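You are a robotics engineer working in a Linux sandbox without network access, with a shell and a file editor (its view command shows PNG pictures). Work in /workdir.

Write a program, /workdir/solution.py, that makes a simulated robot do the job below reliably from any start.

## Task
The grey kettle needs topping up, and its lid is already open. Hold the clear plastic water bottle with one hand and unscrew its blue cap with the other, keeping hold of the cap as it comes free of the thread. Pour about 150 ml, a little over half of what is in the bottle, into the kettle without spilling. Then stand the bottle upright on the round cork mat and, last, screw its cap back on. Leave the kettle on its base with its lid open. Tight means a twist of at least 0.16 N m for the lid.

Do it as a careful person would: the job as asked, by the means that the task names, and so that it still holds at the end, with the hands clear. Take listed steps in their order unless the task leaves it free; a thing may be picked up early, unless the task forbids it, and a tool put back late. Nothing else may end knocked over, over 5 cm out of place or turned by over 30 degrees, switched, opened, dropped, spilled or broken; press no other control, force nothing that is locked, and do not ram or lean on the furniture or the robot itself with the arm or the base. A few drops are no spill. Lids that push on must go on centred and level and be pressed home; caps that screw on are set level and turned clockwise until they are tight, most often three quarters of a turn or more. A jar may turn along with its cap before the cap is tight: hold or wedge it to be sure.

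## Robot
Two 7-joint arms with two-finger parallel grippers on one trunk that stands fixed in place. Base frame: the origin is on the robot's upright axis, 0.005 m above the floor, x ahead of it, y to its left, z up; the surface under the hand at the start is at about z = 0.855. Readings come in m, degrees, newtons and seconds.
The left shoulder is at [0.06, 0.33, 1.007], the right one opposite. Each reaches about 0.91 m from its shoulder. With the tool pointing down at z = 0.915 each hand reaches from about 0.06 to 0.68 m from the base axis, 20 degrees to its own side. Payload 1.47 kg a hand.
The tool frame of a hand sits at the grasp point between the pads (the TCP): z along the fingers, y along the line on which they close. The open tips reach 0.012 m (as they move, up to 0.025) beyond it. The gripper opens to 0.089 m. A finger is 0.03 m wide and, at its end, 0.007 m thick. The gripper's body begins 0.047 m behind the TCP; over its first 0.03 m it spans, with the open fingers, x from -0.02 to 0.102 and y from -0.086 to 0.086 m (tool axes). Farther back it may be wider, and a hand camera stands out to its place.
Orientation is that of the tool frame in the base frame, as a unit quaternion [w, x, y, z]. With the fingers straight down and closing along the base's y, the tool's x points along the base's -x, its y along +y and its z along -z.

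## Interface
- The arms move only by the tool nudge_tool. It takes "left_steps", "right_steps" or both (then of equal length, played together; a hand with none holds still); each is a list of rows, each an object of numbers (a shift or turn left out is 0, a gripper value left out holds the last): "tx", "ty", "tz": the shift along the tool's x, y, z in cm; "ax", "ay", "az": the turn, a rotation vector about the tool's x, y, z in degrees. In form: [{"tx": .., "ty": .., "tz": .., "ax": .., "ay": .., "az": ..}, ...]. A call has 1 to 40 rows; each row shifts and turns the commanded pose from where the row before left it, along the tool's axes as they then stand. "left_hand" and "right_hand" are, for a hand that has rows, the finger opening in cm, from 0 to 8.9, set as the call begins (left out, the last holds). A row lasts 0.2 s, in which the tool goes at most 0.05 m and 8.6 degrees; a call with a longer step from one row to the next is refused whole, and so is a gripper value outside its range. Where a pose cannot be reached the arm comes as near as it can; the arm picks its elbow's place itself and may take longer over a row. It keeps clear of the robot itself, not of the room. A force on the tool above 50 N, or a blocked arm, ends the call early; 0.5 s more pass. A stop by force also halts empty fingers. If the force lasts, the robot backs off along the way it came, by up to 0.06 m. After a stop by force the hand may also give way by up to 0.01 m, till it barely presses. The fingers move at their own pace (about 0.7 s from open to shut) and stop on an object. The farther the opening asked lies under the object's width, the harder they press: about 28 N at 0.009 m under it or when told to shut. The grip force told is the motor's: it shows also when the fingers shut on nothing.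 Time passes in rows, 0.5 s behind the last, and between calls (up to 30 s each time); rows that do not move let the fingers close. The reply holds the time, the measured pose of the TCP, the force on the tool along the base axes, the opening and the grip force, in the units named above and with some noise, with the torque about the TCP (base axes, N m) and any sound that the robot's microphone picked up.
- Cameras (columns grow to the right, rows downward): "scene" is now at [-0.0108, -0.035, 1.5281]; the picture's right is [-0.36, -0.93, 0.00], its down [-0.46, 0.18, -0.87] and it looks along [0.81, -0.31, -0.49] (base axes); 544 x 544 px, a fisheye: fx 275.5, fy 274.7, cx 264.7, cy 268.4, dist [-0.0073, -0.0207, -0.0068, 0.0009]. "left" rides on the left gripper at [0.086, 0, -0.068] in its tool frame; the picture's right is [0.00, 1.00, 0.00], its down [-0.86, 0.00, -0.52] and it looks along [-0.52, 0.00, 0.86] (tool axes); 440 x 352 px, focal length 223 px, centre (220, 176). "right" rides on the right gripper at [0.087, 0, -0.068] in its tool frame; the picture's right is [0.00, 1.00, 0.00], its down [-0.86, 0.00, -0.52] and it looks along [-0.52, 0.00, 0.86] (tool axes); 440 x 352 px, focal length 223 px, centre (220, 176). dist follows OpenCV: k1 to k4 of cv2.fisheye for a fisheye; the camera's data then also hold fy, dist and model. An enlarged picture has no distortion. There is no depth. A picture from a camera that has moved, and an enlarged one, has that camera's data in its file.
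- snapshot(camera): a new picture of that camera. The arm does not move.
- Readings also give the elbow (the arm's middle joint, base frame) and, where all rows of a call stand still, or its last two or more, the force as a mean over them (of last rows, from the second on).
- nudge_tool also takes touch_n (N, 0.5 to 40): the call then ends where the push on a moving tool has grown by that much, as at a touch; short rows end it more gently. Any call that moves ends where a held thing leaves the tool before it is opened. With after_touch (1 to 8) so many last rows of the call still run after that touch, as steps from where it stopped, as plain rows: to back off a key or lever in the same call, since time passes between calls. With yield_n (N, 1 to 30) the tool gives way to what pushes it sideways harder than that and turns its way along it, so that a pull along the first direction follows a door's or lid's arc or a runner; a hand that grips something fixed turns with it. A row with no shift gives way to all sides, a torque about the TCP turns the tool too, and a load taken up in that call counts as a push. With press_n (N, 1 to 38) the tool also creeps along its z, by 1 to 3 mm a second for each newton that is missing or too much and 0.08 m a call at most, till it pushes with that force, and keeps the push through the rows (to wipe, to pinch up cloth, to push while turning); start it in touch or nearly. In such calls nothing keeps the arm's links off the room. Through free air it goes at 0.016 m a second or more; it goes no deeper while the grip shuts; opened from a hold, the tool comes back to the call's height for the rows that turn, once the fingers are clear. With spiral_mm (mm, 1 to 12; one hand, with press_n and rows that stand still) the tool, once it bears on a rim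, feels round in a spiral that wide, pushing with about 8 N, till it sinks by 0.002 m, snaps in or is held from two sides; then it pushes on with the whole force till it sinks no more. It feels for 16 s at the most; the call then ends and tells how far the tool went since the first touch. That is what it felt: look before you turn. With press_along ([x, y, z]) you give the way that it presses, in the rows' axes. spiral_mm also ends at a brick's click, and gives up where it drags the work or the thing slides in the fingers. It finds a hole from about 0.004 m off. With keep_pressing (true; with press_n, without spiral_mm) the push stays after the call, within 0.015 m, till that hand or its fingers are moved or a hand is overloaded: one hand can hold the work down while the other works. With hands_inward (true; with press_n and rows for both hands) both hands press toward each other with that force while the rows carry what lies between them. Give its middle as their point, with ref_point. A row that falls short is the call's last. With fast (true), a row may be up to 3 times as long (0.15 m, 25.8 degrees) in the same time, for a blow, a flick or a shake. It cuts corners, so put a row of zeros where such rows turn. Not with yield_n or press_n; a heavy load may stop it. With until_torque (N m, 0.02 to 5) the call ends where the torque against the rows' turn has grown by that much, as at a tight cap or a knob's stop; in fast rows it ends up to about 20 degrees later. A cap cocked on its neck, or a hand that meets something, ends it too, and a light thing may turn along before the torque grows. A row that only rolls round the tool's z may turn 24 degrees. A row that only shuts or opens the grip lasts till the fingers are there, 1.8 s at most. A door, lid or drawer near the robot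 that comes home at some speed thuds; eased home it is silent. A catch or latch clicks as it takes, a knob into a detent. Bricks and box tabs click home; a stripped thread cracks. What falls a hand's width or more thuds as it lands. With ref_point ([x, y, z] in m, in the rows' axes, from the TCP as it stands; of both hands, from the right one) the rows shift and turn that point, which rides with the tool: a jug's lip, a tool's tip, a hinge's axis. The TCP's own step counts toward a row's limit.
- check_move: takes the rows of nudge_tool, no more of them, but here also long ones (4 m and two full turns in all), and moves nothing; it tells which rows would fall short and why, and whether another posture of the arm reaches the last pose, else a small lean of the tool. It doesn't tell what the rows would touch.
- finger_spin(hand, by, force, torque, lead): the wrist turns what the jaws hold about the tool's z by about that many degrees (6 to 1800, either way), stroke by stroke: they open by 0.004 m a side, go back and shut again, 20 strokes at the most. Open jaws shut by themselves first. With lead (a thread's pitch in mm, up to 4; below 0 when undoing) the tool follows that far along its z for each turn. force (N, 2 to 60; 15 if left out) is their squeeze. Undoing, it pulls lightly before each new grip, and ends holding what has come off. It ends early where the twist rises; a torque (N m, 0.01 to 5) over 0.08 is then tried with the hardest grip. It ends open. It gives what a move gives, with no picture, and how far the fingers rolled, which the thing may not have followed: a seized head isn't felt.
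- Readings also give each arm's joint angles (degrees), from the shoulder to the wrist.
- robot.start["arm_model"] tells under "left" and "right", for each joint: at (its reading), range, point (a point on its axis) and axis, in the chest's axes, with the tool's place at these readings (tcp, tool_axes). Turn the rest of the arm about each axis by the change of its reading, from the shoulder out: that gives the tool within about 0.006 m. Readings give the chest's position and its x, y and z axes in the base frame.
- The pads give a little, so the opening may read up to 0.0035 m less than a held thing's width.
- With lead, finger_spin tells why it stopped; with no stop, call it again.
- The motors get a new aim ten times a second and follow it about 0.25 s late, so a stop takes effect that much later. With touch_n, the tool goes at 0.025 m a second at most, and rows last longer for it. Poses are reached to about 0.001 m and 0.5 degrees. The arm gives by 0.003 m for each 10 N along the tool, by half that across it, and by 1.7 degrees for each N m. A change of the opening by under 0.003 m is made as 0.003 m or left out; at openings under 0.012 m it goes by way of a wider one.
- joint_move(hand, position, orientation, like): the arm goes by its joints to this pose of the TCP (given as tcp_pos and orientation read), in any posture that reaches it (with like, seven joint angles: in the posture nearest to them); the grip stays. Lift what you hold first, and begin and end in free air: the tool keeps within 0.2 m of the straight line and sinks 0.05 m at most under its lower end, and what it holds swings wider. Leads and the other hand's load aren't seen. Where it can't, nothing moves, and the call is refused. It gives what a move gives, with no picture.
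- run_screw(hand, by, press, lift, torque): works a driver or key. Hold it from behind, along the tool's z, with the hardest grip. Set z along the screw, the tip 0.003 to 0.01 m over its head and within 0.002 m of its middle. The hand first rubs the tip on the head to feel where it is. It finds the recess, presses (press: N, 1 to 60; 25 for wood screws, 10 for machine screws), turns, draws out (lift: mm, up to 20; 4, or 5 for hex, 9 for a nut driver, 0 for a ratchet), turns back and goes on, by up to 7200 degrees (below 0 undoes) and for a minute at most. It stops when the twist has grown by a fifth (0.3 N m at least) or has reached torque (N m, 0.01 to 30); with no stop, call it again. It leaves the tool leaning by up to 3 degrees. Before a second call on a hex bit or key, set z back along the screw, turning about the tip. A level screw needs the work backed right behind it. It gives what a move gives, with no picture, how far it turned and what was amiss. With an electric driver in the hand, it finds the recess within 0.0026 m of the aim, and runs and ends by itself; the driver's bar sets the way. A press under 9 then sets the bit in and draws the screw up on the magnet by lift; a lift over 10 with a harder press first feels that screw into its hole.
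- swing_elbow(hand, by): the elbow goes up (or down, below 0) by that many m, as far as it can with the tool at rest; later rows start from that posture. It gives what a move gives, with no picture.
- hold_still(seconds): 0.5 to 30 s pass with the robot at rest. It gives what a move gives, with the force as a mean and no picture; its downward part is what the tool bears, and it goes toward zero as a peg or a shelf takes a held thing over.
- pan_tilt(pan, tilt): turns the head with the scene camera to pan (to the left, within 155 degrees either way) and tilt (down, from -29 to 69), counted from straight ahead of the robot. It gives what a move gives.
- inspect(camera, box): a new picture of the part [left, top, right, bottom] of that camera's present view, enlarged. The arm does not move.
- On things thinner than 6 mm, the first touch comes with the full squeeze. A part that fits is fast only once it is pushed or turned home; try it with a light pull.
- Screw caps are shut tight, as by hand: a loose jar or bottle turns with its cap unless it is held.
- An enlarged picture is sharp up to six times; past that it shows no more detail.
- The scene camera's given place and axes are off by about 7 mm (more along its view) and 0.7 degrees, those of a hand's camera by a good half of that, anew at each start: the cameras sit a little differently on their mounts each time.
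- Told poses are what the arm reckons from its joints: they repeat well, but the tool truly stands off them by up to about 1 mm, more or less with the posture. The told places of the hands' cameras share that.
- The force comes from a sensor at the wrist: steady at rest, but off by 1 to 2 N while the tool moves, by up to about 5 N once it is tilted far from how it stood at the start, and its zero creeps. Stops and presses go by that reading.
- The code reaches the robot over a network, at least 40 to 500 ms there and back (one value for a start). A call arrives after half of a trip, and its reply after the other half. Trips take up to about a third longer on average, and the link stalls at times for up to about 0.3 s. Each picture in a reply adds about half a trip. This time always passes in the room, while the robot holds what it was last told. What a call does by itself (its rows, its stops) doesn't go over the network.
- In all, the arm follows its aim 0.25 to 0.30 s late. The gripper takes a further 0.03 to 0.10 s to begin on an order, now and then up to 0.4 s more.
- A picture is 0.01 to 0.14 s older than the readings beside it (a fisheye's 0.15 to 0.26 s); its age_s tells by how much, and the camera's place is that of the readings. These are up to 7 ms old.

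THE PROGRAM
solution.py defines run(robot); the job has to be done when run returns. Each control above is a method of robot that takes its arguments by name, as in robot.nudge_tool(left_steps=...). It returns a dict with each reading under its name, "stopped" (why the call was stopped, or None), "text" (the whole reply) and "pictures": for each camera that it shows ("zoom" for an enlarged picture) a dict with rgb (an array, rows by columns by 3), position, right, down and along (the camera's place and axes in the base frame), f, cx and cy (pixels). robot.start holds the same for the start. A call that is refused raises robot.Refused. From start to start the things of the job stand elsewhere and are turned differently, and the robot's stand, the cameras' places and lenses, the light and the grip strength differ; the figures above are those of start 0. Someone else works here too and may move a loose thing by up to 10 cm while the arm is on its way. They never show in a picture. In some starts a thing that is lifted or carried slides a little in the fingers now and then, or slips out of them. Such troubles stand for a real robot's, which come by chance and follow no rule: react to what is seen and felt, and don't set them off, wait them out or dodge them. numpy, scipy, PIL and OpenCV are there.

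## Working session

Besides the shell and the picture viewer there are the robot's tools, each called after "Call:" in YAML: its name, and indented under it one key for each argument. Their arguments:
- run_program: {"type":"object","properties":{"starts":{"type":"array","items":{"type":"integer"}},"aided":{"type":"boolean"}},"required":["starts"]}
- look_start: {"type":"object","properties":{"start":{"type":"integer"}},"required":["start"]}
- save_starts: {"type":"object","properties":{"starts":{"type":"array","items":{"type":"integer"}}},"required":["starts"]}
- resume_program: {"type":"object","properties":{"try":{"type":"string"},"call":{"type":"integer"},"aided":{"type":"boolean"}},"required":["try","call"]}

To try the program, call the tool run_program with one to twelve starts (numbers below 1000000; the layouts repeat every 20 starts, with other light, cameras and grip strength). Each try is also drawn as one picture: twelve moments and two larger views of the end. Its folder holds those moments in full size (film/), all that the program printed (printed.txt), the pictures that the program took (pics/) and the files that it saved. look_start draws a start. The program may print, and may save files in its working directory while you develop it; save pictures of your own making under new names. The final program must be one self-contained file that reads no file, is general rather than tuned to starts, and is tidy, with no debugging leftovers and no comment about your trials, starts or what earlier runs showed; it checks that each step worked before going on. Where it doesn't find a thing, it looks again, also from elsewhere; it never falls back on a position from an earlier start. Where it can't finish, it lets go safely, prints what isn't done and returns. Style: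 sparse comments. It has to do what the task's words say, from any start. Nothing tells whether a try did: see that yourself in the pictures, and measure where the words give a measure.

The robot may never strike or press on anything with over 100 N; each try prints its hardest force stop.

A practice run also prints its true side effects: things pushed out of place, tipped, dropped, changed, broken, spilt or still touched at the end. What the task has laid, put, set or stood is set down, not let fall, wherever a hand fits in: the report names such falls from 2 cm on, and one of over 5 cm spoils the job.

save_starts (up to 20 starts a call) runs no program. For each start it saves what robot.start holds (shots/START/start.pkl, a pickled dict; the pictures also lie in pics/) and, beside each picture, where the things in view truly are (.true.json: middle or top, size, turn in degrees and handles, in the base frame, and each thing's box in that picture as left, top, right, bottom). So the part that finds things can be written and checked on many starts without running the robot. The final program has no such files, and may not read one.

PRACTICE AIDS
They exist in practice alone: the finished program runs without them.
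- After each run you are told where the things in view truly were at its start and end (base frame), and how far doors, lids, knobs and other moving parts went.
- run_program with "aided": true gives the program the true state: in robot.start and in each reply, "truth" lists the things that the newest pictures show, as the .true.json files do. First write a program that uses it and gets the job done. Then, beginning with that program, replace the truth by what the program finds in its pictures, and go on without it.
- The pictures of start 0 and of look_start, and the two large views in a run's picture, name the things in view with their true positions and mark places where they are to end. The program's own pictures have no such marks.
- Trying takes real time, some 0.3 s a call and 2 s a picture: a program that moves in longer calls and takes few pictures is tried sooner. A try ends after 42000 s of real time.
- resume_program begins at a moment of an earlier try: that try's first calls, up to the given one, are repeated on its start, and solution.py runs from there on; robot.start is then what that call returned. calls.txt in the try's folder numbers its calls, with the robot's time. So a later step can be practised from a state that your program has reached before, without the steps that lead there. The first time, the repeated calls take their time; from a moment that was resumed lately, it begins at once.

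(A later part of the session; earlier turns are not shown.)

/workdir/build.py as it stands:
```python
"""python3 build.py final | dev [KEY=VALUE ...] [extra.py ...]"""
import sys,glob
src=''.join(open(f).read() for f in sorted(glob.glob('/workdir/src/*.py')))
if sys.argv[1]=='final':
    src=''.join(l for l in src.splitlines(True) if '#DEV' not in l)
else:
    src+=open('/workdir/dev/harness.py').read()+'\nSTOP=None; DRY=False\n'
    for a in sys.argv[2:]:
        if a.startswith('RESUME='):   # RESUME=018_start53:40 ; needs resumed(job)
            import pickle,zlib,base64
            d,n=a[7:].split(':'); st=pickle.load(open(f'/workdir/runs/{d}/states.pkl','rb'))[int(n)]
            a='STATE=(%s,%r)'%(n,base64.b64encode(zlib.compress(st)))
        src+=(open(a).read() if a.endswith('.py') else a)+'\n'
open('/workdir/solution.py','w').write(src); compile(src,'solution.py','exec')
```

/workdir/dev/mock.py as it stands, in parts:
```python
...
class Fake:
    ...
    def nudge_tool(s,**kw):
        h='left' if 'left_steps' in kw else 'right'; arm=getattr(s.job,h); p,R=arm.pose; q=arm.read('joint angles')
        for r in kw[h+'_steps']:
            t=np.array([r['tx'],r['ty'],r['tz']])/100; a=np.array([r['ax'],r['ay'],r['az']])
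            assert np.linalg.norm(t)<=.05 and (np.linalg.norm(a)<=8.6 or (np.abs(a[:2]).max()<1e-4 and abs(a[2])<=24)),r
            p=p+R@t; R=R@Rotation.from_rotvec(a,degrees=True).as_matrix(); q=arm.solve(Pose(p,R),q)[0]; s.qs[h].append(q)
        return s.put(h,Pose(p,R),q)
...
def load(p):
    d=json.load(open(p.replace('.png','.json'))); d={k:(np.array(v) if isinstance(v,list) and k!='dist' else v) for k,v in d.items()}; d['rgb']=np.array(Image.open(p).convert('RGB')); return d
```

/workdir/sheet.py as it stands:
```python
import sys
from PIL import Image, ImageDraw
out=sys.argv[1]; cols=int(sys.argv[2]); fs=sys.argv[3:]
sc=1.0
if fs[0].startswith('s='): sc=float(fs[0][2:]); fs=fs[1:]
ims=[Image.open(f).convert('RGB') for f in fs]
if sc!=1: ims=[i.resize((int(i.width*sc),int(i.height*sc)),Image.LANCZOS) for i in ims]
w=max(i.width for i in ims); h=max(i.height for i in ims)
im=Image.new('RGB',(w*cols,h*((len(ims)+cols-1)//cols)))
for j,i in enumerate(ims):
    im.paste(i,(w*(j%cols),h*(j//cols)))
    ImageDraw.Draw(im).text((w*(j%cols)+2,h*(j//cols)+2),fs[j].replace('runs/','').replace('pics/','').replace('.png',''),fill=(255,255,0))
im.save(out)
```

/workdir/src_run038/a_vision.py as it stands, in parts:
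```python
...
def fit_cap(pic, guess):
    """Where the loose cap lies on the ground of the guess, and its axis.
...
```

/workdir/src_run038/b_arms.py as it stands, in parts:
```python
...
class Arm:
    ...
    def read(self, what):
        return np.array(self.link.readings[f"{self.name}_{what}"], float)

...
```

View /workdir/runs/038_start649/film.png

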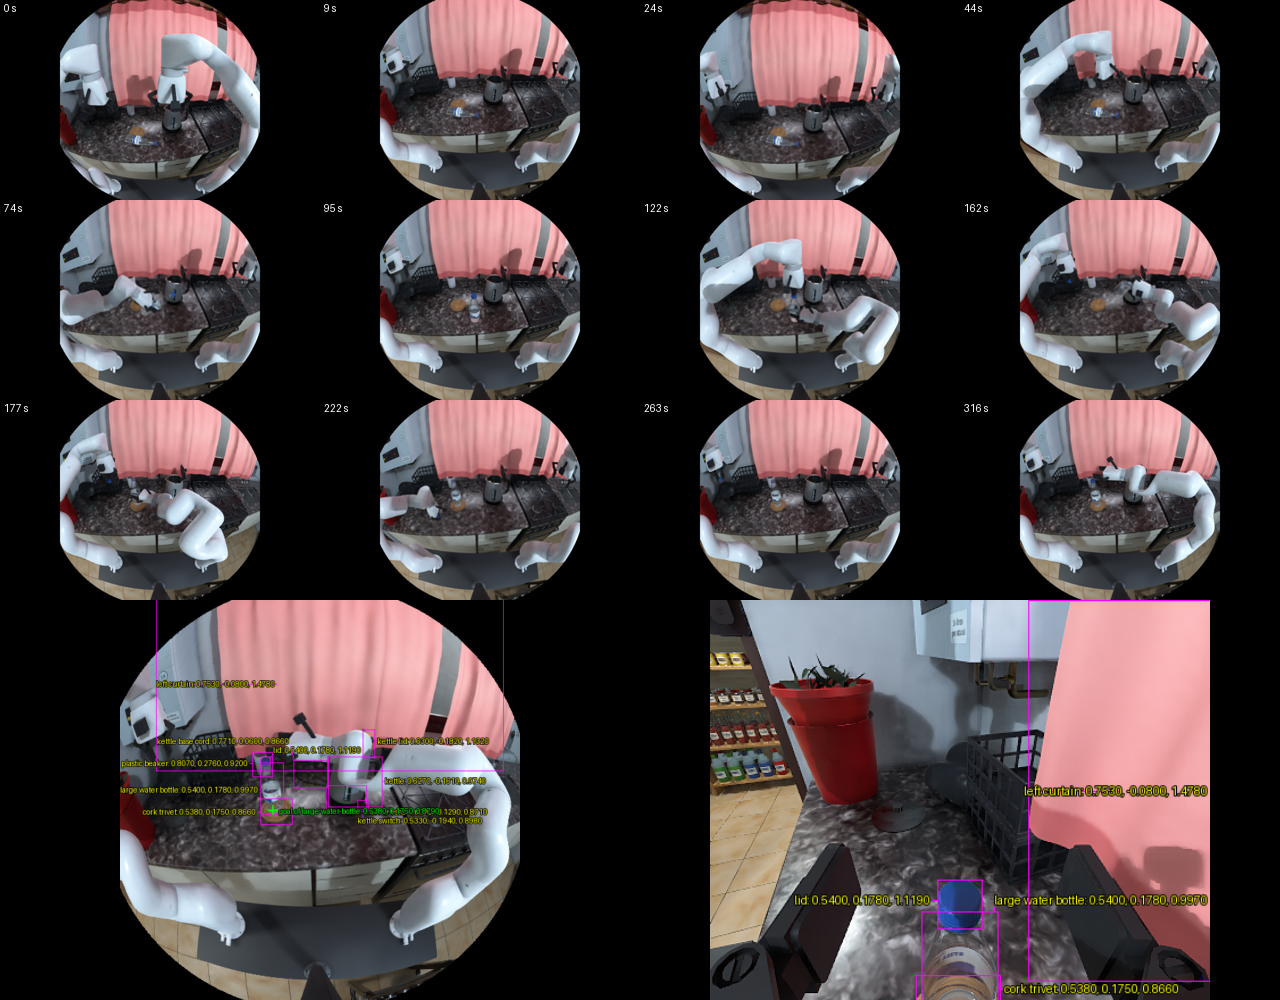

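```bash
cd /workdir; ls runs/038_start650 runs/038_start650/pics | grep -v json | tr '\n' ' '; echo; cut -c1-200 runs/038_start650/calls.txt | sed -n '1,3p;30,60p;138,147p'
```

```text
runs/038_start650: calls.txt film film.png pics printed.txt solution.py  runs/038_start650/pics: 000_left.png 000_right.png 000_scene.png 005_scene.png 006_zoom.png 007_scene.png 008_scene.png 009_zoom.png 011_zoom.png 014_zoom.png 016_zoom.png 018_zoom.png 021_zoom.png 026_zoom.png 028_zoom.png 040_zoom.png 045_zoom.png 066_scene.png 067_zoom.png 069_zoom.png 072_zoom.png 074_zoom.png 075_zoom.png 083_zoom.png 088_scene.png 089_zoom.png 091_zoom.png 093_zoom.png 096_zoom.png 098_zoom.png 100_zoom.png 105_zoom.png 106_zoom.png 108_zoom.png 109_zoom.png 111_zoom.png 112_zoom.png 116_zoom.png 133_zoom.png 134_scene.png 136_zoom.png 137_scene.png 139_zoom.png 140_scene.png 142_zoom.png 144_zoom.png 149_zoom.png 152_zoom.png 154_zoom.png 157_zoom.png 172_zoom.png 
1 3.5 s joint_move
2 5.6 s joint_move
3 6.8 s pan_tilt
30 38.2 s nudge_tool
31 39.4 s nudge_tool
32 45.6 s nudge_tool
33 45.7 s inspect
34 47.7 s nudge_tool
35 48.7 s nudge_tool
36 54.0 s nudge_tool
37 54.1 s inspect
38 56.1 s nudge_tool
39 57.3 s nudge_tool
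40 60.2 s nudge_tool
41 64.2 s nudge_tool
42 65.2 s joint_move
43 69.7 s nudge_tool
44 78.1 s nudge_tool
45 78.9 s nudge_tool
46 80.2 s nudge_tool
47 81.3 s nudge_tool
48 82.7 s nudge_tool
49 83.5 s nudge_tool
50 85.9 s nudge_tool
51 89.2 s nudge_tool
52 90.2 s joint_move
53 90.3 s snapshot
54 90.4 s inspect
55 93.3 s nudge_tool
56 93.4 s inspect
57 98.3 s nudge_tool
58 98.4 s inspect
59 101.2 s nudge_tool
60 101.3 s inspect
138 188.8 s nudge_tool
139 189.6 s nudge_tool
140 191.0 s nudge_tool
141 195.2 s nudge_tool
142 196.3 s nudge_tool
143 197.3 s nudge_tool
144 199.9 s nudge_tool
145 200.9 s nudge_tool
146 203.6 s nudge_tool
147 203.7 s inspect
```

```bash
cd /workdir && python3 sheet.py /tmp/end038.png 4 s=0.7 $(for d in runs/038_start*; do ls $d/pics/*_zoom.png | tail -1; done); python3 - <<'E'
import glob,json,numpy as np
for n in (649,650,657):
    out=[]
    for p in sorted(glob.glob(f'/workdir/runs/038_start{n}/pics/*_zoom.json')):
        d=json.load(open(p)); pos=np.array(d['position'])
        if pos[2]<1.45: out.append('%s f%.0f z%.2f'%(p[-13:-10],d['f'],pos[2]))
    print(n,*out,sep=' | ')
E
```

```text
649 | 025 f800 z1.36 | 026 f705 z1.36 | 027 f676 z1.36 | 041 f404 z1.24 | 044 f404 z1.24 | 073 f472 z1.28 | 076 f471 z1.26 | 078 f472 z1.28 | 088 f613 z1.23 | 090 f608 z1.23 | 101 f519 z1.19 | 106 f519 z1.27 | 151 f519 z1.24 | 153 f603 z1.24 | 155 f603 z1.24 | 158 f519 z1.22 | 182 f1154 z1.25 | 184 f1154 z1.25 | 186 f1154 z1.25 | 187 f1325 z1.25 | 193 f519 z0.95 | 200 f690 z1.29 | 202 f682 z1.27 | 204 f694 z1.29 | 212 f519 z1.24 | 214 f608 z1.24 | 216 f603 z1.24 | 219 f519 z1.22 | 234 f686 z1.28
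650 | 011 f475 z1.28 | 014 f472 z1.26 | 016 f472 z1.28 | 026 f608 z1.23 | 028 f608 z1.23 | 040 f519 z1.20 | 045 f519 z1.27 | 069 f1114 z1.24 | 072 f1114 z1.24 | 074 f1127 z1.24 | 075 f1325 z1.24 | 083 f519 z0.95 | 091 f686 z1.28 | 093 f688 z1.26 | 096 f688 z1.28 | 105 f519 z1.27 | 149 f519 z1.24 | 152 f603 z1.24 | 154 f608 z1.24 | 157 f519 z1.22 | 172 f690 z1.28
657 | 011 f475 z1.28 | 014 f472 z1.26 | 016 f474 z1.28 | 026 f608 z1.24 | 028 f609 z1.24 | 040 f519 z1.20 | 045 f519 z1.27 | 093 f519 z1.25 | 117 f1154 z1.26 | 120 f1154 z1.26 | 122 f1154 z1.26 | 123 f1343 z1.26 | 129 f519 z0.96 | 137 f688 z1.30 | 139 f686 z1.28 | 142 f686 z1.30 | 149 f519 z1.25 | 151 f613 z1.25 | 154 f608 z1.25 | 156 f519 z1.23 | 171 f676 z1.28
```

View /tmp/end038.png

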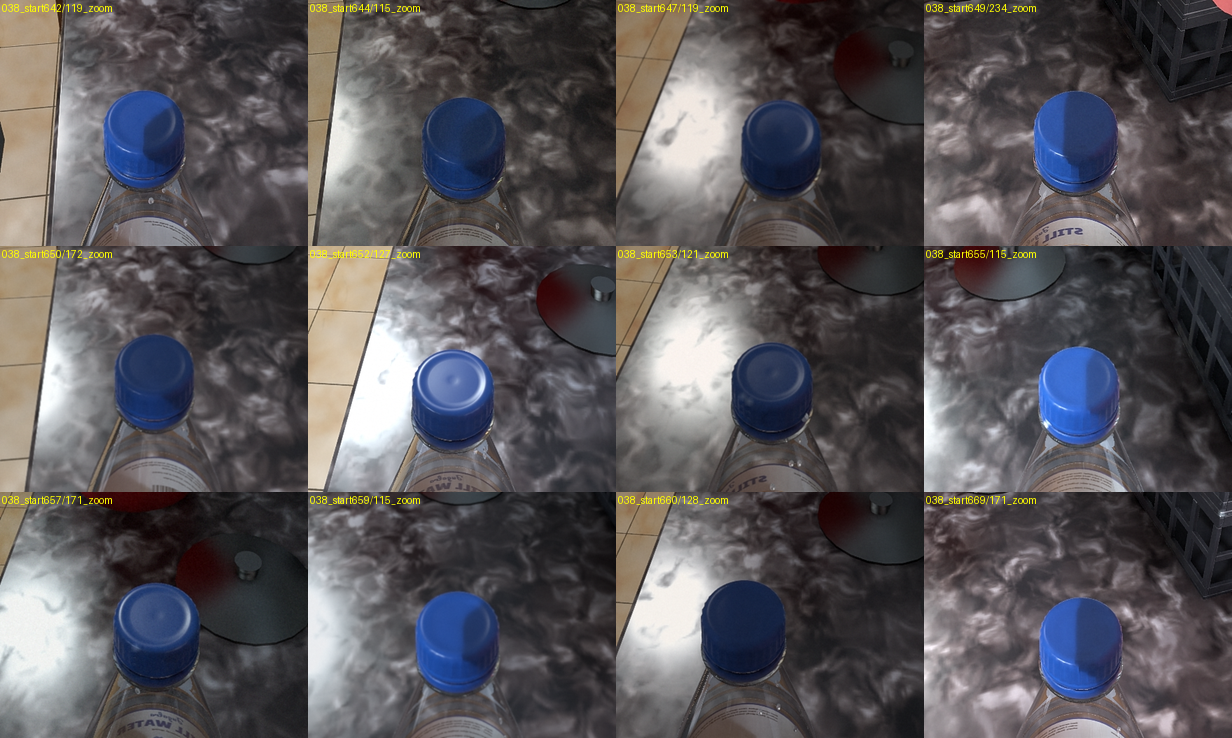

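```bash
cd /workdir && r=runs/038_start; python3 sheet.py /tmp/cap038.png 4 s=0.7 ${r}649/pics/{101,151,158,187}_zoom.png ${r}650/pics/{040,045,075,083}_zoom.png ${r}657/pics/{040,045,093,123}_zoom.png
```

```text
(no output)
```

View /tmp/cap038.png

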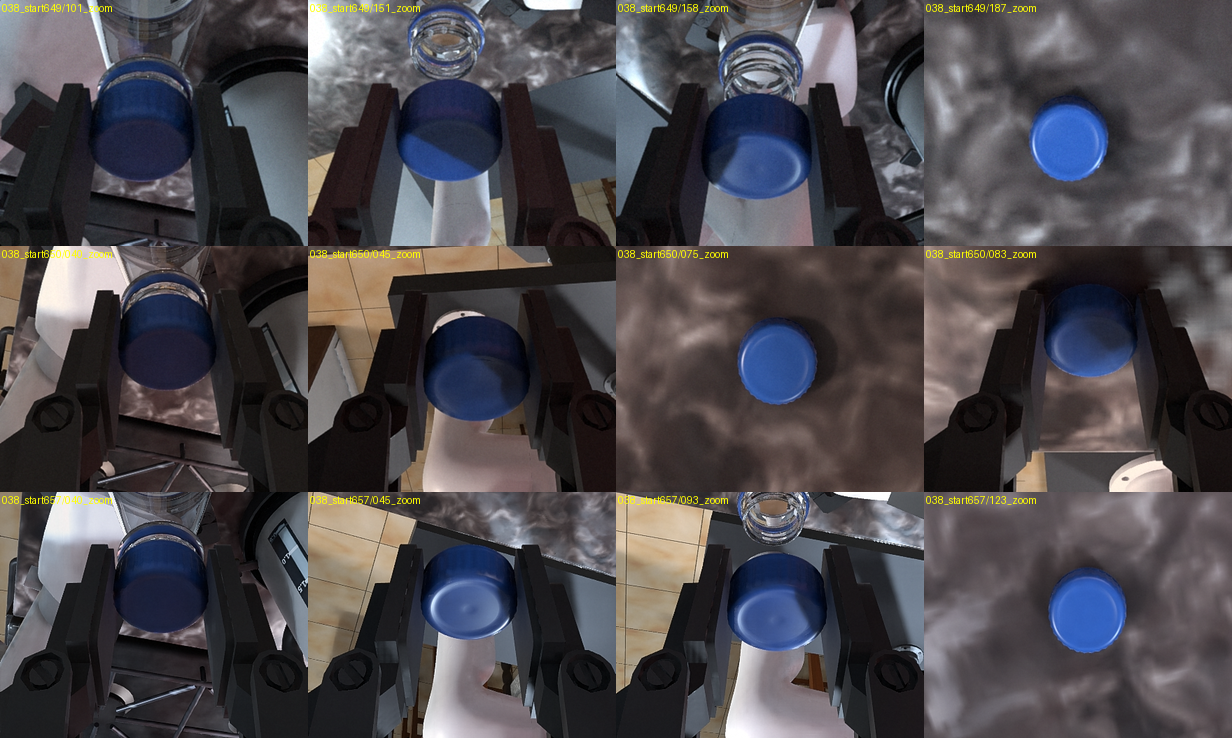

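```bash
cd /workdir && ls dev; grep -l -i "undo" dev/*.py; cat $(grep -l -i "undo" dev/*.py | head -1) | head -30; sed -n 14,24p runs/038_start650/calls.txt; sed -n 14,24p runs/038_start657/calls.txt; tail -1 runs/038_start657/calls.txt
```

```text
brief.py
caprel.py
capset.pkl
capset.py
dosesim.py
drop1.py
e1.py
e2.py
e3.py
e4.py
e5.py
errs.py
fitcap.py
flow.py
flow2.py
harness.py
level.py
lib0.py
ly0.py
ly1.py
ly2.py
ly3.py
ly4.py
ly5.py
ly6.py
ly7.py
maskview.py
mock.py
p1.py
p2.py
p3.py
p4.py
p5.py
p6.py
picsof.py
scen.py
showlevel.py
stream.py
tcap.py
th.py
tk.py
tly.py
tv.py
weigh.py
dev/scen.py
# emulated troubles, chosen by layout: SCEN={layout:'name'}
_LAY={0:(.549,-.025),1:(.399,-.023),2:(.535,.06),3:(.602,.124),4:(.422,-.032),5:(.5,.04),6:(.576,.298),7:(.342,.015),8:(.41,.04),10:(.415,-.044),11:(.567,.033),12:(.559,.086),13:(.319,.139),14:(.44,-.11),15:(.337,-.038),16:(.29,.07),17:(.383,-.061),18:(.337,-.112),19:(.34,-.1)}
def _once(name,before=None,after=None,skip=0):
    f=getattr(Job,name); n=[0]
    def g(self,*a,**k):
        n[0]+=1; now=n[0]==skip+1
        if now and before: note('EMULATE',name); before(self)
        r=f(self,*a,**k)
        if now and after:
            note('EMULATE',name); x=after(self,r)
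            if x is not None: return x
        return r
    setattr(Job,name,g)
def _drop(j,r=None): j.left.grip(.05); j.left.grip(.02)
def _slip(j):
    f=j.right.follow
    def g(p,*a,**k):
        del j.right.follow; f(p[:len(p)//2+1]); f([j.right.aim],.085); return 'the held thing left the tool'
    j.right.follow=g
def _setup(s):
    if s=='drop': _once('check_cap',_drop)
    if s=='lowdrop':
        def low(j):
            j.lay_cap(j.lean); p,ax=j.find_cap(); j.pick_cap(p,ax,None,55.); j.lay_cap(-35.); j.left.grip(.02)
        _once('check_cap',low)
    if s in('beside','latebeside'):
        def beside(j):
            l=j.left; l.travel(j.cap_route(j.top+.04*UP,0.)); away=heading(bearing(l.shoulder-j.top)-50); l.travel(j.cap_route(j.top+.04*UP+.135*away,100.)); l.travel(j.cap_route(j.top-.19*UP+.135*away)); l.grip(.04); l.rise_to(j.top[2]+.05); l.grip(.02); raise Slipped('emulated')
        _once('step_aside' if s=='beside' else 'screw_on',beside)
    if s=='far':
14 15.8 s inspect
15 17.7 s nudge_tool
16 17.8 s inspect
17 19.7 s nudge_tool
18 19.8 s inspect
19 20.9 s nudge_tool
20 25.1 s nudge_tool
21 27.2 s nudge_tool
22 27.3 s inspect
23 29.1 s nudge_tool
24 29.2 s inspect
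14 16.4 s inspect
15 18.3 s nudge_tool
16 18.4 s inspect
17 20.3 s nudge_tool
18 20.4 s inspect
19 21.7 s nudge_tool
20 25.7 s nudge_tool
21 27.9 s nudge_tool
22 28.0 s inspect
23 29.7 s nudge_tool
24 29.8 s inspect
146 212.8 s inspect
```

```bash
cd /workdir && grep -n -i -A8 "undo" dev/scen.py | cut -c1-260; cat dev/weigh.py | cut -c1-240; sed -n 24,32p runs/038_start650/calls.txt
```

```text
56:            print('UNDO',*M); j.left.follow(j.cap_route(twist=-40),until_torque=.25); j.left.grip(.05)
57-        _once('screw_on',after=tq)
58-    if s=='lean': Job.lean_for=lambda j,p:25.0
59-    if s=='moved':
60-        _once('find_bottle',after=lambda j,r:r+0.07*EY); _once('find_mat',after=lambda j,r:r+0.08*EX,skip=1); _once('glance_at_kettle',after=lambda j,r:r-0.06*EX,skip=0)
61-_run2=_run
62-def _run(robot):
63-    b=robot.th.get('large water bottle')
64-    if b is None: robot.pan_tilt(pan=0,tilt=45); robot.snapshot(camera='scene'); b=robot.th['large water bottle']
# independent check of the amount: weigh the hovering bottle against the opened hand, with no arm move in between
NW=5; _P=dict(knots=[],segs=[],win=0.7); _W={}
def _weigh(job,tag):
    r=job.right; g=r.aim; ws=[]
    for i in range(NW):
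        r.move(shifted(g,0.0055)); a=_w0(job); r.grip(0.075); b=_w0(job); ws.append(a-b)
        r.move(g); r.grip(0.056)
    _W[tag]=np.sort(ws)[1:-1].mean(); note('WEIGHED',tag,np.round(ws)); print('WEIGHED',tag,np.round(ws))
_po_=Job.pour; _sm_=Job.stand_on_mat; _w0=Job.weigh; _t0=Job.tip
def _pour(self): _weigh(self,'a'); _po_(self)
def _stand(self):
    _sm_(self); _weigh(self,'b'); print('WEIGHED total',round(_W['a']-_W['b']))
    _pk.dump(dict(_P,total=_W['a']-_W['b'],full=_W['a'],segs=[s for s in _P['segs'] if len(s[0])>1]),open('pour.pkl','wb'))
def _tip(self,tilt,swing):
    R=self.right.aim.R; a=np.degrees(np.arctan2(-R[2,1],R[2,0])); _t0(self,tilt,swing); t=self.link.time; n=int(abs(tilt-a)/swing)+1
    if a>81: _P['knots']+=[(t-.5-.2*n,a),(t-.5,tilt)]; _P['segs'].append(([],[]))
def _w(self):
    w=_w0(self); s=_P['segs'][-1]; s[0].append(self.link.time); s[1].append(w)
    if len(_P['segs'])==2 and len(s[0])==1: self.close_up(self.kettle,0.1); note('STREAM')
    return w
Job.pour=_pour; Job.stand_on_mat=_stand; Job.tip=_tip; Job.weigh=_w
24 29.2 s inspect
25 30.2 s nudge_tool
26 33.7 s nudge_tool
27 34.5 s nudge_tool
28 35.8 s nudge_tool
29 37.2 s nudge_tool
30 38.2 s nudge_tool
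31 39.4 s nudge_tool
32 45.6 s nudge_tool
```

```bash
cd /workdir && cat > dev/measure.py <<'E'
import numpy as np
from scipy.spatial.transform import Rotation
ENDS=[(0.417,0.196,0.998),(0.435,0.415,1.003),(0.408,0.2,1.004),(0.418,0.295,0.989)]
def run(robot):
    S=dict(robot.start)
    def go(h,rows,**k):
        r=robot.nudge_tool(**{h+'_steps':rows},**k); S.update(r); return r
    def shift(h,d,**k):
        R=Rotation.from_quat(np.roll(S[h+'_orientation'],-1)).as_matrix(); n=int(np.linalg.norm(d)/.025)+1
        return go(h,[dict(zip(('tx','ty','tz'),(100*np.array(d)@R/n).tolist()))]*n,**k)
    end=S['right_opening']>.08
    if end:
        b=np.array(min(ENDS,key=lambda e:np.linalg.norm(np.array(e[:2])-S['right_tcp_pos'][:2]-.05*Rotation.from_quat(np.roll(S['right_orientation'],-1)).as_matrix()[:2,2])))
        shift('right',[0,0,b[2]-.025-S['right_tcp_pos'][2]]); go('right',[{'tz':2.5}]*2); go('right',[{'tx':0}],right_hand=5.6)
    w=lambda:-go('right',[{'tx':0}])['right_mean force'][2]/.00981
    ws=[]
    for i in range(12):
        go('right',[{'tx':.55}]); a=w(); go('right',[{'tx':0}],right_hand=7.5); ws.append(a-w())
        go('right',[{'tx':-.55}]); go('right',[{'tx':0}],right_hand=5.6)
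    print('WEIGHT',np.round(ws),'trimmed mean %.0f g'%np.sort(ws)[2:-2].mean())
    if end:
        d=b+[0,0,.1405]-S['left_tcp_pos']; shift('left',d*[1,1,0]); shift('left',b+[0,0,.1405]-S['left_tcp_pos']); go('left',[{'tx':0}],left_hand=2.0)
        m0=S['left_moment'][2]
        print('UNDO',[round(abs(go('left',[{'az':-.5}])['left_moment'][2]-m0),2) for _ in range(14)])
E
cp dev/measure.py solution.py
```

```text
(no output)
```

Call:
resume_program:
  try: "038_start650"
  call: 19

```text
start 650: the program ran to its end; ended at 91 s after 72 calls; force stops 0; side effects: big water bottle is still touched; picture: runs/039_start650/film.png
truly, at the start (base frame, m): large water bottle middle [0.415, -0.044, 0.986], turned 45.0 degrees; kettle middle [0.643, -0.224, 0.975], turned -90.0 degrees; cork trivet middle [0.418, 0.194, 0.867], turned 172.0 degrees; lid middle [0.415, -0.044, 1.108], turned 45.0 degrees; kettle lid middle [0.644, -0.246, 1.133], turned to 82.0 degrees (shut 0.0, open 82.0)
truly, at the end (base frame, m): large water bottle middle [0.413, -0.039, 0.986], turned 39.0 degrees; kettle middle [0.643, -0.224, 0.975], turned -90.0 degrees; cork trivet middle [0.418, 0.194, 0.867], turned 172.0 degrees; lid middle [0.413, -0.039, 1.108], turned 39.0 degrees; kettle switch middle [0.547, -0.248, 0.899], turned to 0.0 degrees (shut 0.0, open 14.0); kettle base middle [0.643, -0.193, 0.872], turned -90.0 degrees; kitchen top drawer middle [0.529, -0.218, 0.72], slid to 0.0 (shut 0.0, open 0.384); kettle lid middle [0.644, -0.246, 1.133], turned to 82.0 degrees (shut 0.0, open 82.0); kettle base cord middle [0.808, -0.019, 0.867]; water heater igniter button middle [0.72, 0.621, 1.381], slid to -0.0 (shut 0.0, open 0.002)
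truly, parts that move: kettle lid turns from 0 (shut) to 82 (open) degrees: 82 at the start, 82 to 82 on the way, 82 at the end; kettle switch turns from 0 (shut) to 14 (open) degrees: 0 at the start, 0 to 0 on the way, 0 at the end; kitchen top drawer slides from 0 (shut) to 384 (open) mm: 0 at the start, 0 to 0 on the way, 0 at the end; water heater igniter button slides from 0 (shut) to 2 (open) mm: -0 at the start, -0 to -0 on the way, -0 at the end
WEIGHT [443. 440. 416. 406. 433. 422. 403. 415. 438. 399. 410. 424.] trimmed mean 420 g
```

Call:
resume_program:
  try: "038_start650"
  call: 147

```text
start 650: the program ran to its end; ended at 290 s after 92 calls; force stops 0; side effects: big water bottle is still touched; picture: runs/040_start650/film.png
truly, at the start (base frame, m): large water bottle middle [0.415, -0.044, 0.986], turned 45.0 degrees; kettle middle [0.643, -0.224, 0.975], turned -90.0 degrees; cork trivet middle [0.418, 0.194, 0.867], turned 172.0 degrees; lid middle [0.415, -0.044, 1.108], turned 45.0 degrees; kettle lid middle [0.644, -0.246, 1.133], turned to 82.0 degrees (shut 0.0, open 82.0)
truly, at the end (base frame, m): large water bottle middle [0.418, 0.201, 0.998], turned 40.0 degrees; kettle middle [0.643, -0.224, 0.975], turned -90.0 degrees; cork trivet middle [0.419, 0.195, 0.867], turned 172.0 degrees; lid middle [0.482, 0.403, 0.867], turned -27.0 degrees
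truly, parts that move: kettle lid turns from 0 (shut) to 82 (open) degrees: 82 at the start, 82 to 82 on the way, 82 at the end; kettle switch turns from 0 (shut) to 14 (open) degrees: 0 at the start, 0 to 0 on the way, 0 at the end; kitchen top drawer slides from 0 (shut) to 384 (open) mm: 0 at the start, 0 to 0 on the way, 0 at the end; water heater igniter button slides from 0 (shut) to 2 (open) mm: -0 at the start, -0 to -0 on the way, -0 at the end; pan cupboard right door turns from 0 (shut) to 100 (open) degrees: 0 at the start, 0 to 0 on the way, 0 at the end
WEIGHT [259. 276. 234. 233. 222. 294. 273. 269. 285. 267. 284. 272.] trimmed mean 267 g
UNDO [0.11, 0.13, 0.12, 0.13, 0.11, 0.11, 0.1, 0.08, 0.1, 0.1, 0.09, 0.09, 0.05, 0.03]
```

View /workdir/runs/040_start650/film.png

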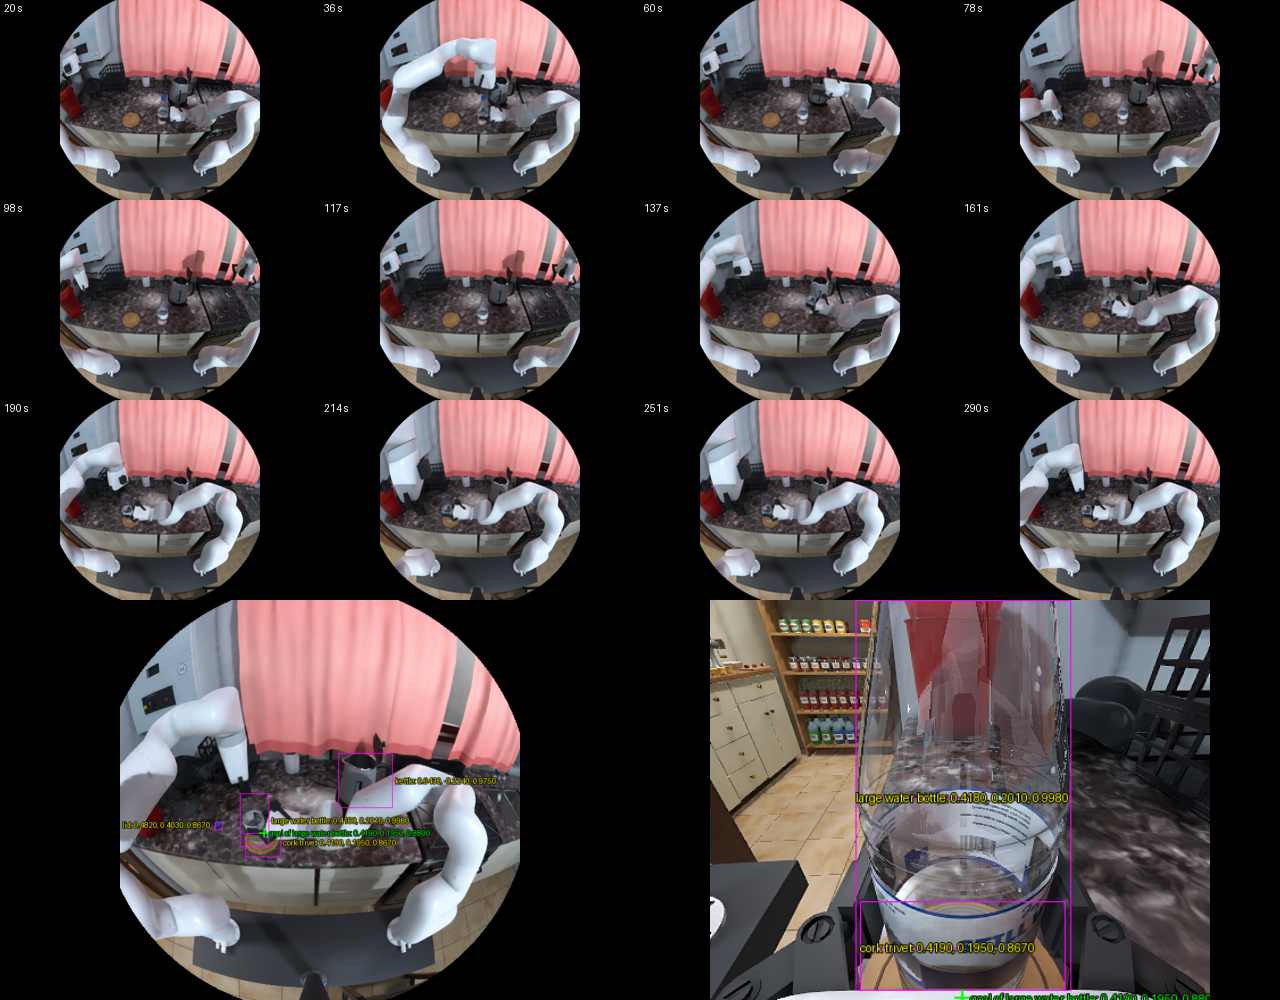

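```bash
cd /workdir && ls runs/040_start650 runs/040_start650/film runs/040_start650/pics | grep -v json | tr '\n' ' '; head -3 runs/040_start650/calls.txt; sed -n '145,149p' runs/040_start650/calls.txt; python3 - <<'E'
exec(open('/workdir/dev/mock.py').read())
np.set_printoptions(precision=3)
print('original try, cap on counter at',fit_cap(load('/workdir/runs/038_start650/pics/075_zoom.png'),np.array([.48,.4,.861])))
E
```

```text
runs/040_start650: calls.txt film film.png pics printed.txt solution.py  runs/040_start650/film: 00_20s.png 01_36s.png 02_60s.png 03_78s.png 04_98s.png 05_117s.png 06_137s.png 07_161s.png 08_190s.png 09_214s.png 10_251s.png 11_290s.png  runs/040_start650/pics: 177_zoom.png 1 3.5 s joint_move
2 5.6 s joint_move
3 6.8 s pan_tilt
145 200.3 s nudge_tool
146 202.9 s nudge_tool
147 203.0 s inspect
148 205.5 s nudge_tool
149 206.5 s nudge_tool
original try, cap on counter at (array([0.408, 0.424, 0.861]), array([0., 0., 1.]))
```

```bash
cd /workdir && sed -n 16,21p runs/038_start660/calls.txt; tail -1 runs/038_start660/calls.txt
```

```text
16 18.4 s inspect
17 20.3 s nudge_tool
18 20.3 s inspect
19 21.4 s nudge_tool
20 25.6 s nudge_tool
21 26.7 s nudge_tool
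108 145.4 s inspect
```

Call:
resume_program:
  try: "038_start660"
  call: 19

```text
start 660: the program ran to its end; ended at 90 s after 72 calls; force stops 0; side effects: big water bottle is still touched; picture: runs/041_start660/film.png
truly, at the start (base frame, m): large water bottle middle [0.549, -0.025, 0.992], turned -75.0 degrees; kettle middle [0.565, -0.309, 0.981], turned -93.0 degrees; cork trivet middle [0.407, 0.201, 0.873], turned -28.0 degrees; lid middle [0.549, -0.025, 1.114], turned -75.0 degrees; kettle lid middle [0.565, -0.331, 1.139], turned to 82.0 degrees (shut 0.0, open 82.0)
truly, at the end (base frame, m): large water bottle middle [0.555, -0.021, 0.992], turned -79.0 degrees; kettle middle [0.565, -0.309, 0.981], turned -93.0 degrees; cork trivet middle [0.407, 0.201, 0.873], turned -28.0 degrees; plastic beaker middle [0.655, 0.07, 0.927], turned -93.0 degrees; lid middle [0.555, -0.021, 1.114], turned -79.0 degrees; kettle base cord middle [0.74, -0.112, 0.872]; kettle base middle [0.567, -0.278, 0.878], turned -93.0 degrees; kettle switch middle [0.467, -0.327, 0.905], turned to 0.0 degrees (shut 0.0, open 14.0); kettle lid middle [0.565, -0.331, 1.139], turned to 82.0 degrees (shut 0.0, open 82.0); water heater igniter button middle [0.685, 0.531, 1.387], slid to -0.0 (shut 0.0, open 0.002); kitchen top drawer middle [0.452, -0.297, 0.726], slid to 0.0 (shut 0.0, open 0.384); water heater knob middle [0.684, 0.626, 1.387], turned to 0.0 degrees (shut 0.0, open 170.0); flower pot middle [0.435, 0.749, 1.033], turned -93.0 degrees; water heater pilot gas button middle [0.694, 0.686, 1.387], slid to -0.0 (shut 0.0, open 0.002); seedling crate middle [0.812, 0.331, 1.042], turned -93.0 degrees; seedling crate middle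 [0.812, 0.331, 0.925], turned -93.0 degrees
truly, parts that move: kettle lid turns from 0 (shut) to 82 (open) degrees: 82 at the start, 82 to 82 on the way, 82 at the end; water heater igniter button slides from 0 (shut) to 2 (open) mm: -0 at the start, -0 to -0 on the way, -0 at the end; water heater knob turns from 0 (shut) to 170 (open) degrees: 0 at the start, 0 to 0 on the way, 0 at the end; kettle switch turns from 0 (shut) to 14 (open) degrees: 0 at the start, 0 to 0 on the way, 0 at the end; kitchen top drawer slides from 0 (shut) to 384 (open) mm: 0 at the start, 0 to 0 on the way, 0 at the end; water heater pilot gas button slides from 0 (shut) to 2 (open) mm: -0 at the start, -0 to -0 on the way, -0 at the end
WEIGHT [ 430.  451.  421.  415.  430. -284.  419.  437.  433.  451.  455.  435.] trimmed mean 432 g
```

Call:
resume_program:
  try: "038_start660"
  call: 108

```text
start 660: the program ran to its end; ended at 230 s after 92 calls; force stops 0; side effects: big water bottle is still touched; big water bottle/cap is still touched; picture: runs/042_start660/film.png
truly, at the start (base frame, m): large water bottle middle [0.549, -0.025, 0.992], turned -75.0 degrees; kettle middle [0.565, -0.309, 0.981], turned -93.0 degrees; cork trivet middle [0.407, 0.201, 0.873], turned -28.0 degrees; lid middle [0.549, -0.025, 1.114], turned -75.0 degrees; kettle lid middle [0.565, -0.331, 1.139], turned to 82.0 degrees (shut 0.0, open 82.0)
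truly, at the end (base frame, m): large water bottle middle [0.41, 0.206, 1.004], turned -42.0 degrees; kettle middle [0.565, -0.309, 0.981], turned -93.0 degrees; cork trivet middle [0.407, 0.202, 0.873], turned -28.0 degrees; lid middle [0.41, 0.203, 1.126], turned -30.0 degrees; plastic beaker middle [0.655, 0.07, 0.927], turned -93.0 degrees; pot lid middle [0.554, 0.542, 0.885], turned -93.0 degrees; seedling crate middle [0.812, 0.331, 1.042], turned -93.0 degrees; seedling crate middle [0.812, 0.331, 0.925], turned -93.0 degrees
truly, parts that move: kettle lid turns from 0 (shut) to 82 (open) degrees: 82 at the start, 81.9 to 82 on the way, 81.9 at the end; water heater igniter button slides from 0 (shut) to 2 (open) mm: -0 at the start, -0 to -0 on the way, -0 at the end; kitchen top drawer slides from 0 (shut) to 384 (open) mm: 0 at the start, 0 to 0 on the way, 0 at the end; water heater knob turns from 0 (shut) to 170 (open) degrees: 0 at the start, 0 to 0 on the way, 0 at the end; water heater pilot gas button slides from 0 (shut) to 2 (open) mm: -0 at the start, -0 to -0 on the way, -0 at the end; water heater gas cock turns from 0 (shut) to 90 (open) degrees: -0 at the start, -0 to -0 on the way, -0 at the end
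WEIGHT [282. 278. 288. 281. 278. 296. 264. 267. 283. 313. 285. 295.] trimmed mean 284 g
UNDO [0.04, 0.19, 0.26, 0.29, 0.28, 0.28, 0.28, 0.28, 0.28, 0.25, 0.26, 0.26, 0.18, 0.23]
```

```bash
cd /workdir && python3 build.py final && cmp solution.py solution_run038.py && cmp solution.py runs/038_start669/solution.py && echo identical; grep -n -i "truth\|DEV\|note(\|open(\|pickle" solution.py; python3 -c "import solution; print(solution.run)"
```

```text
identical
<function run at 0x7f507fdbc0e0>
```

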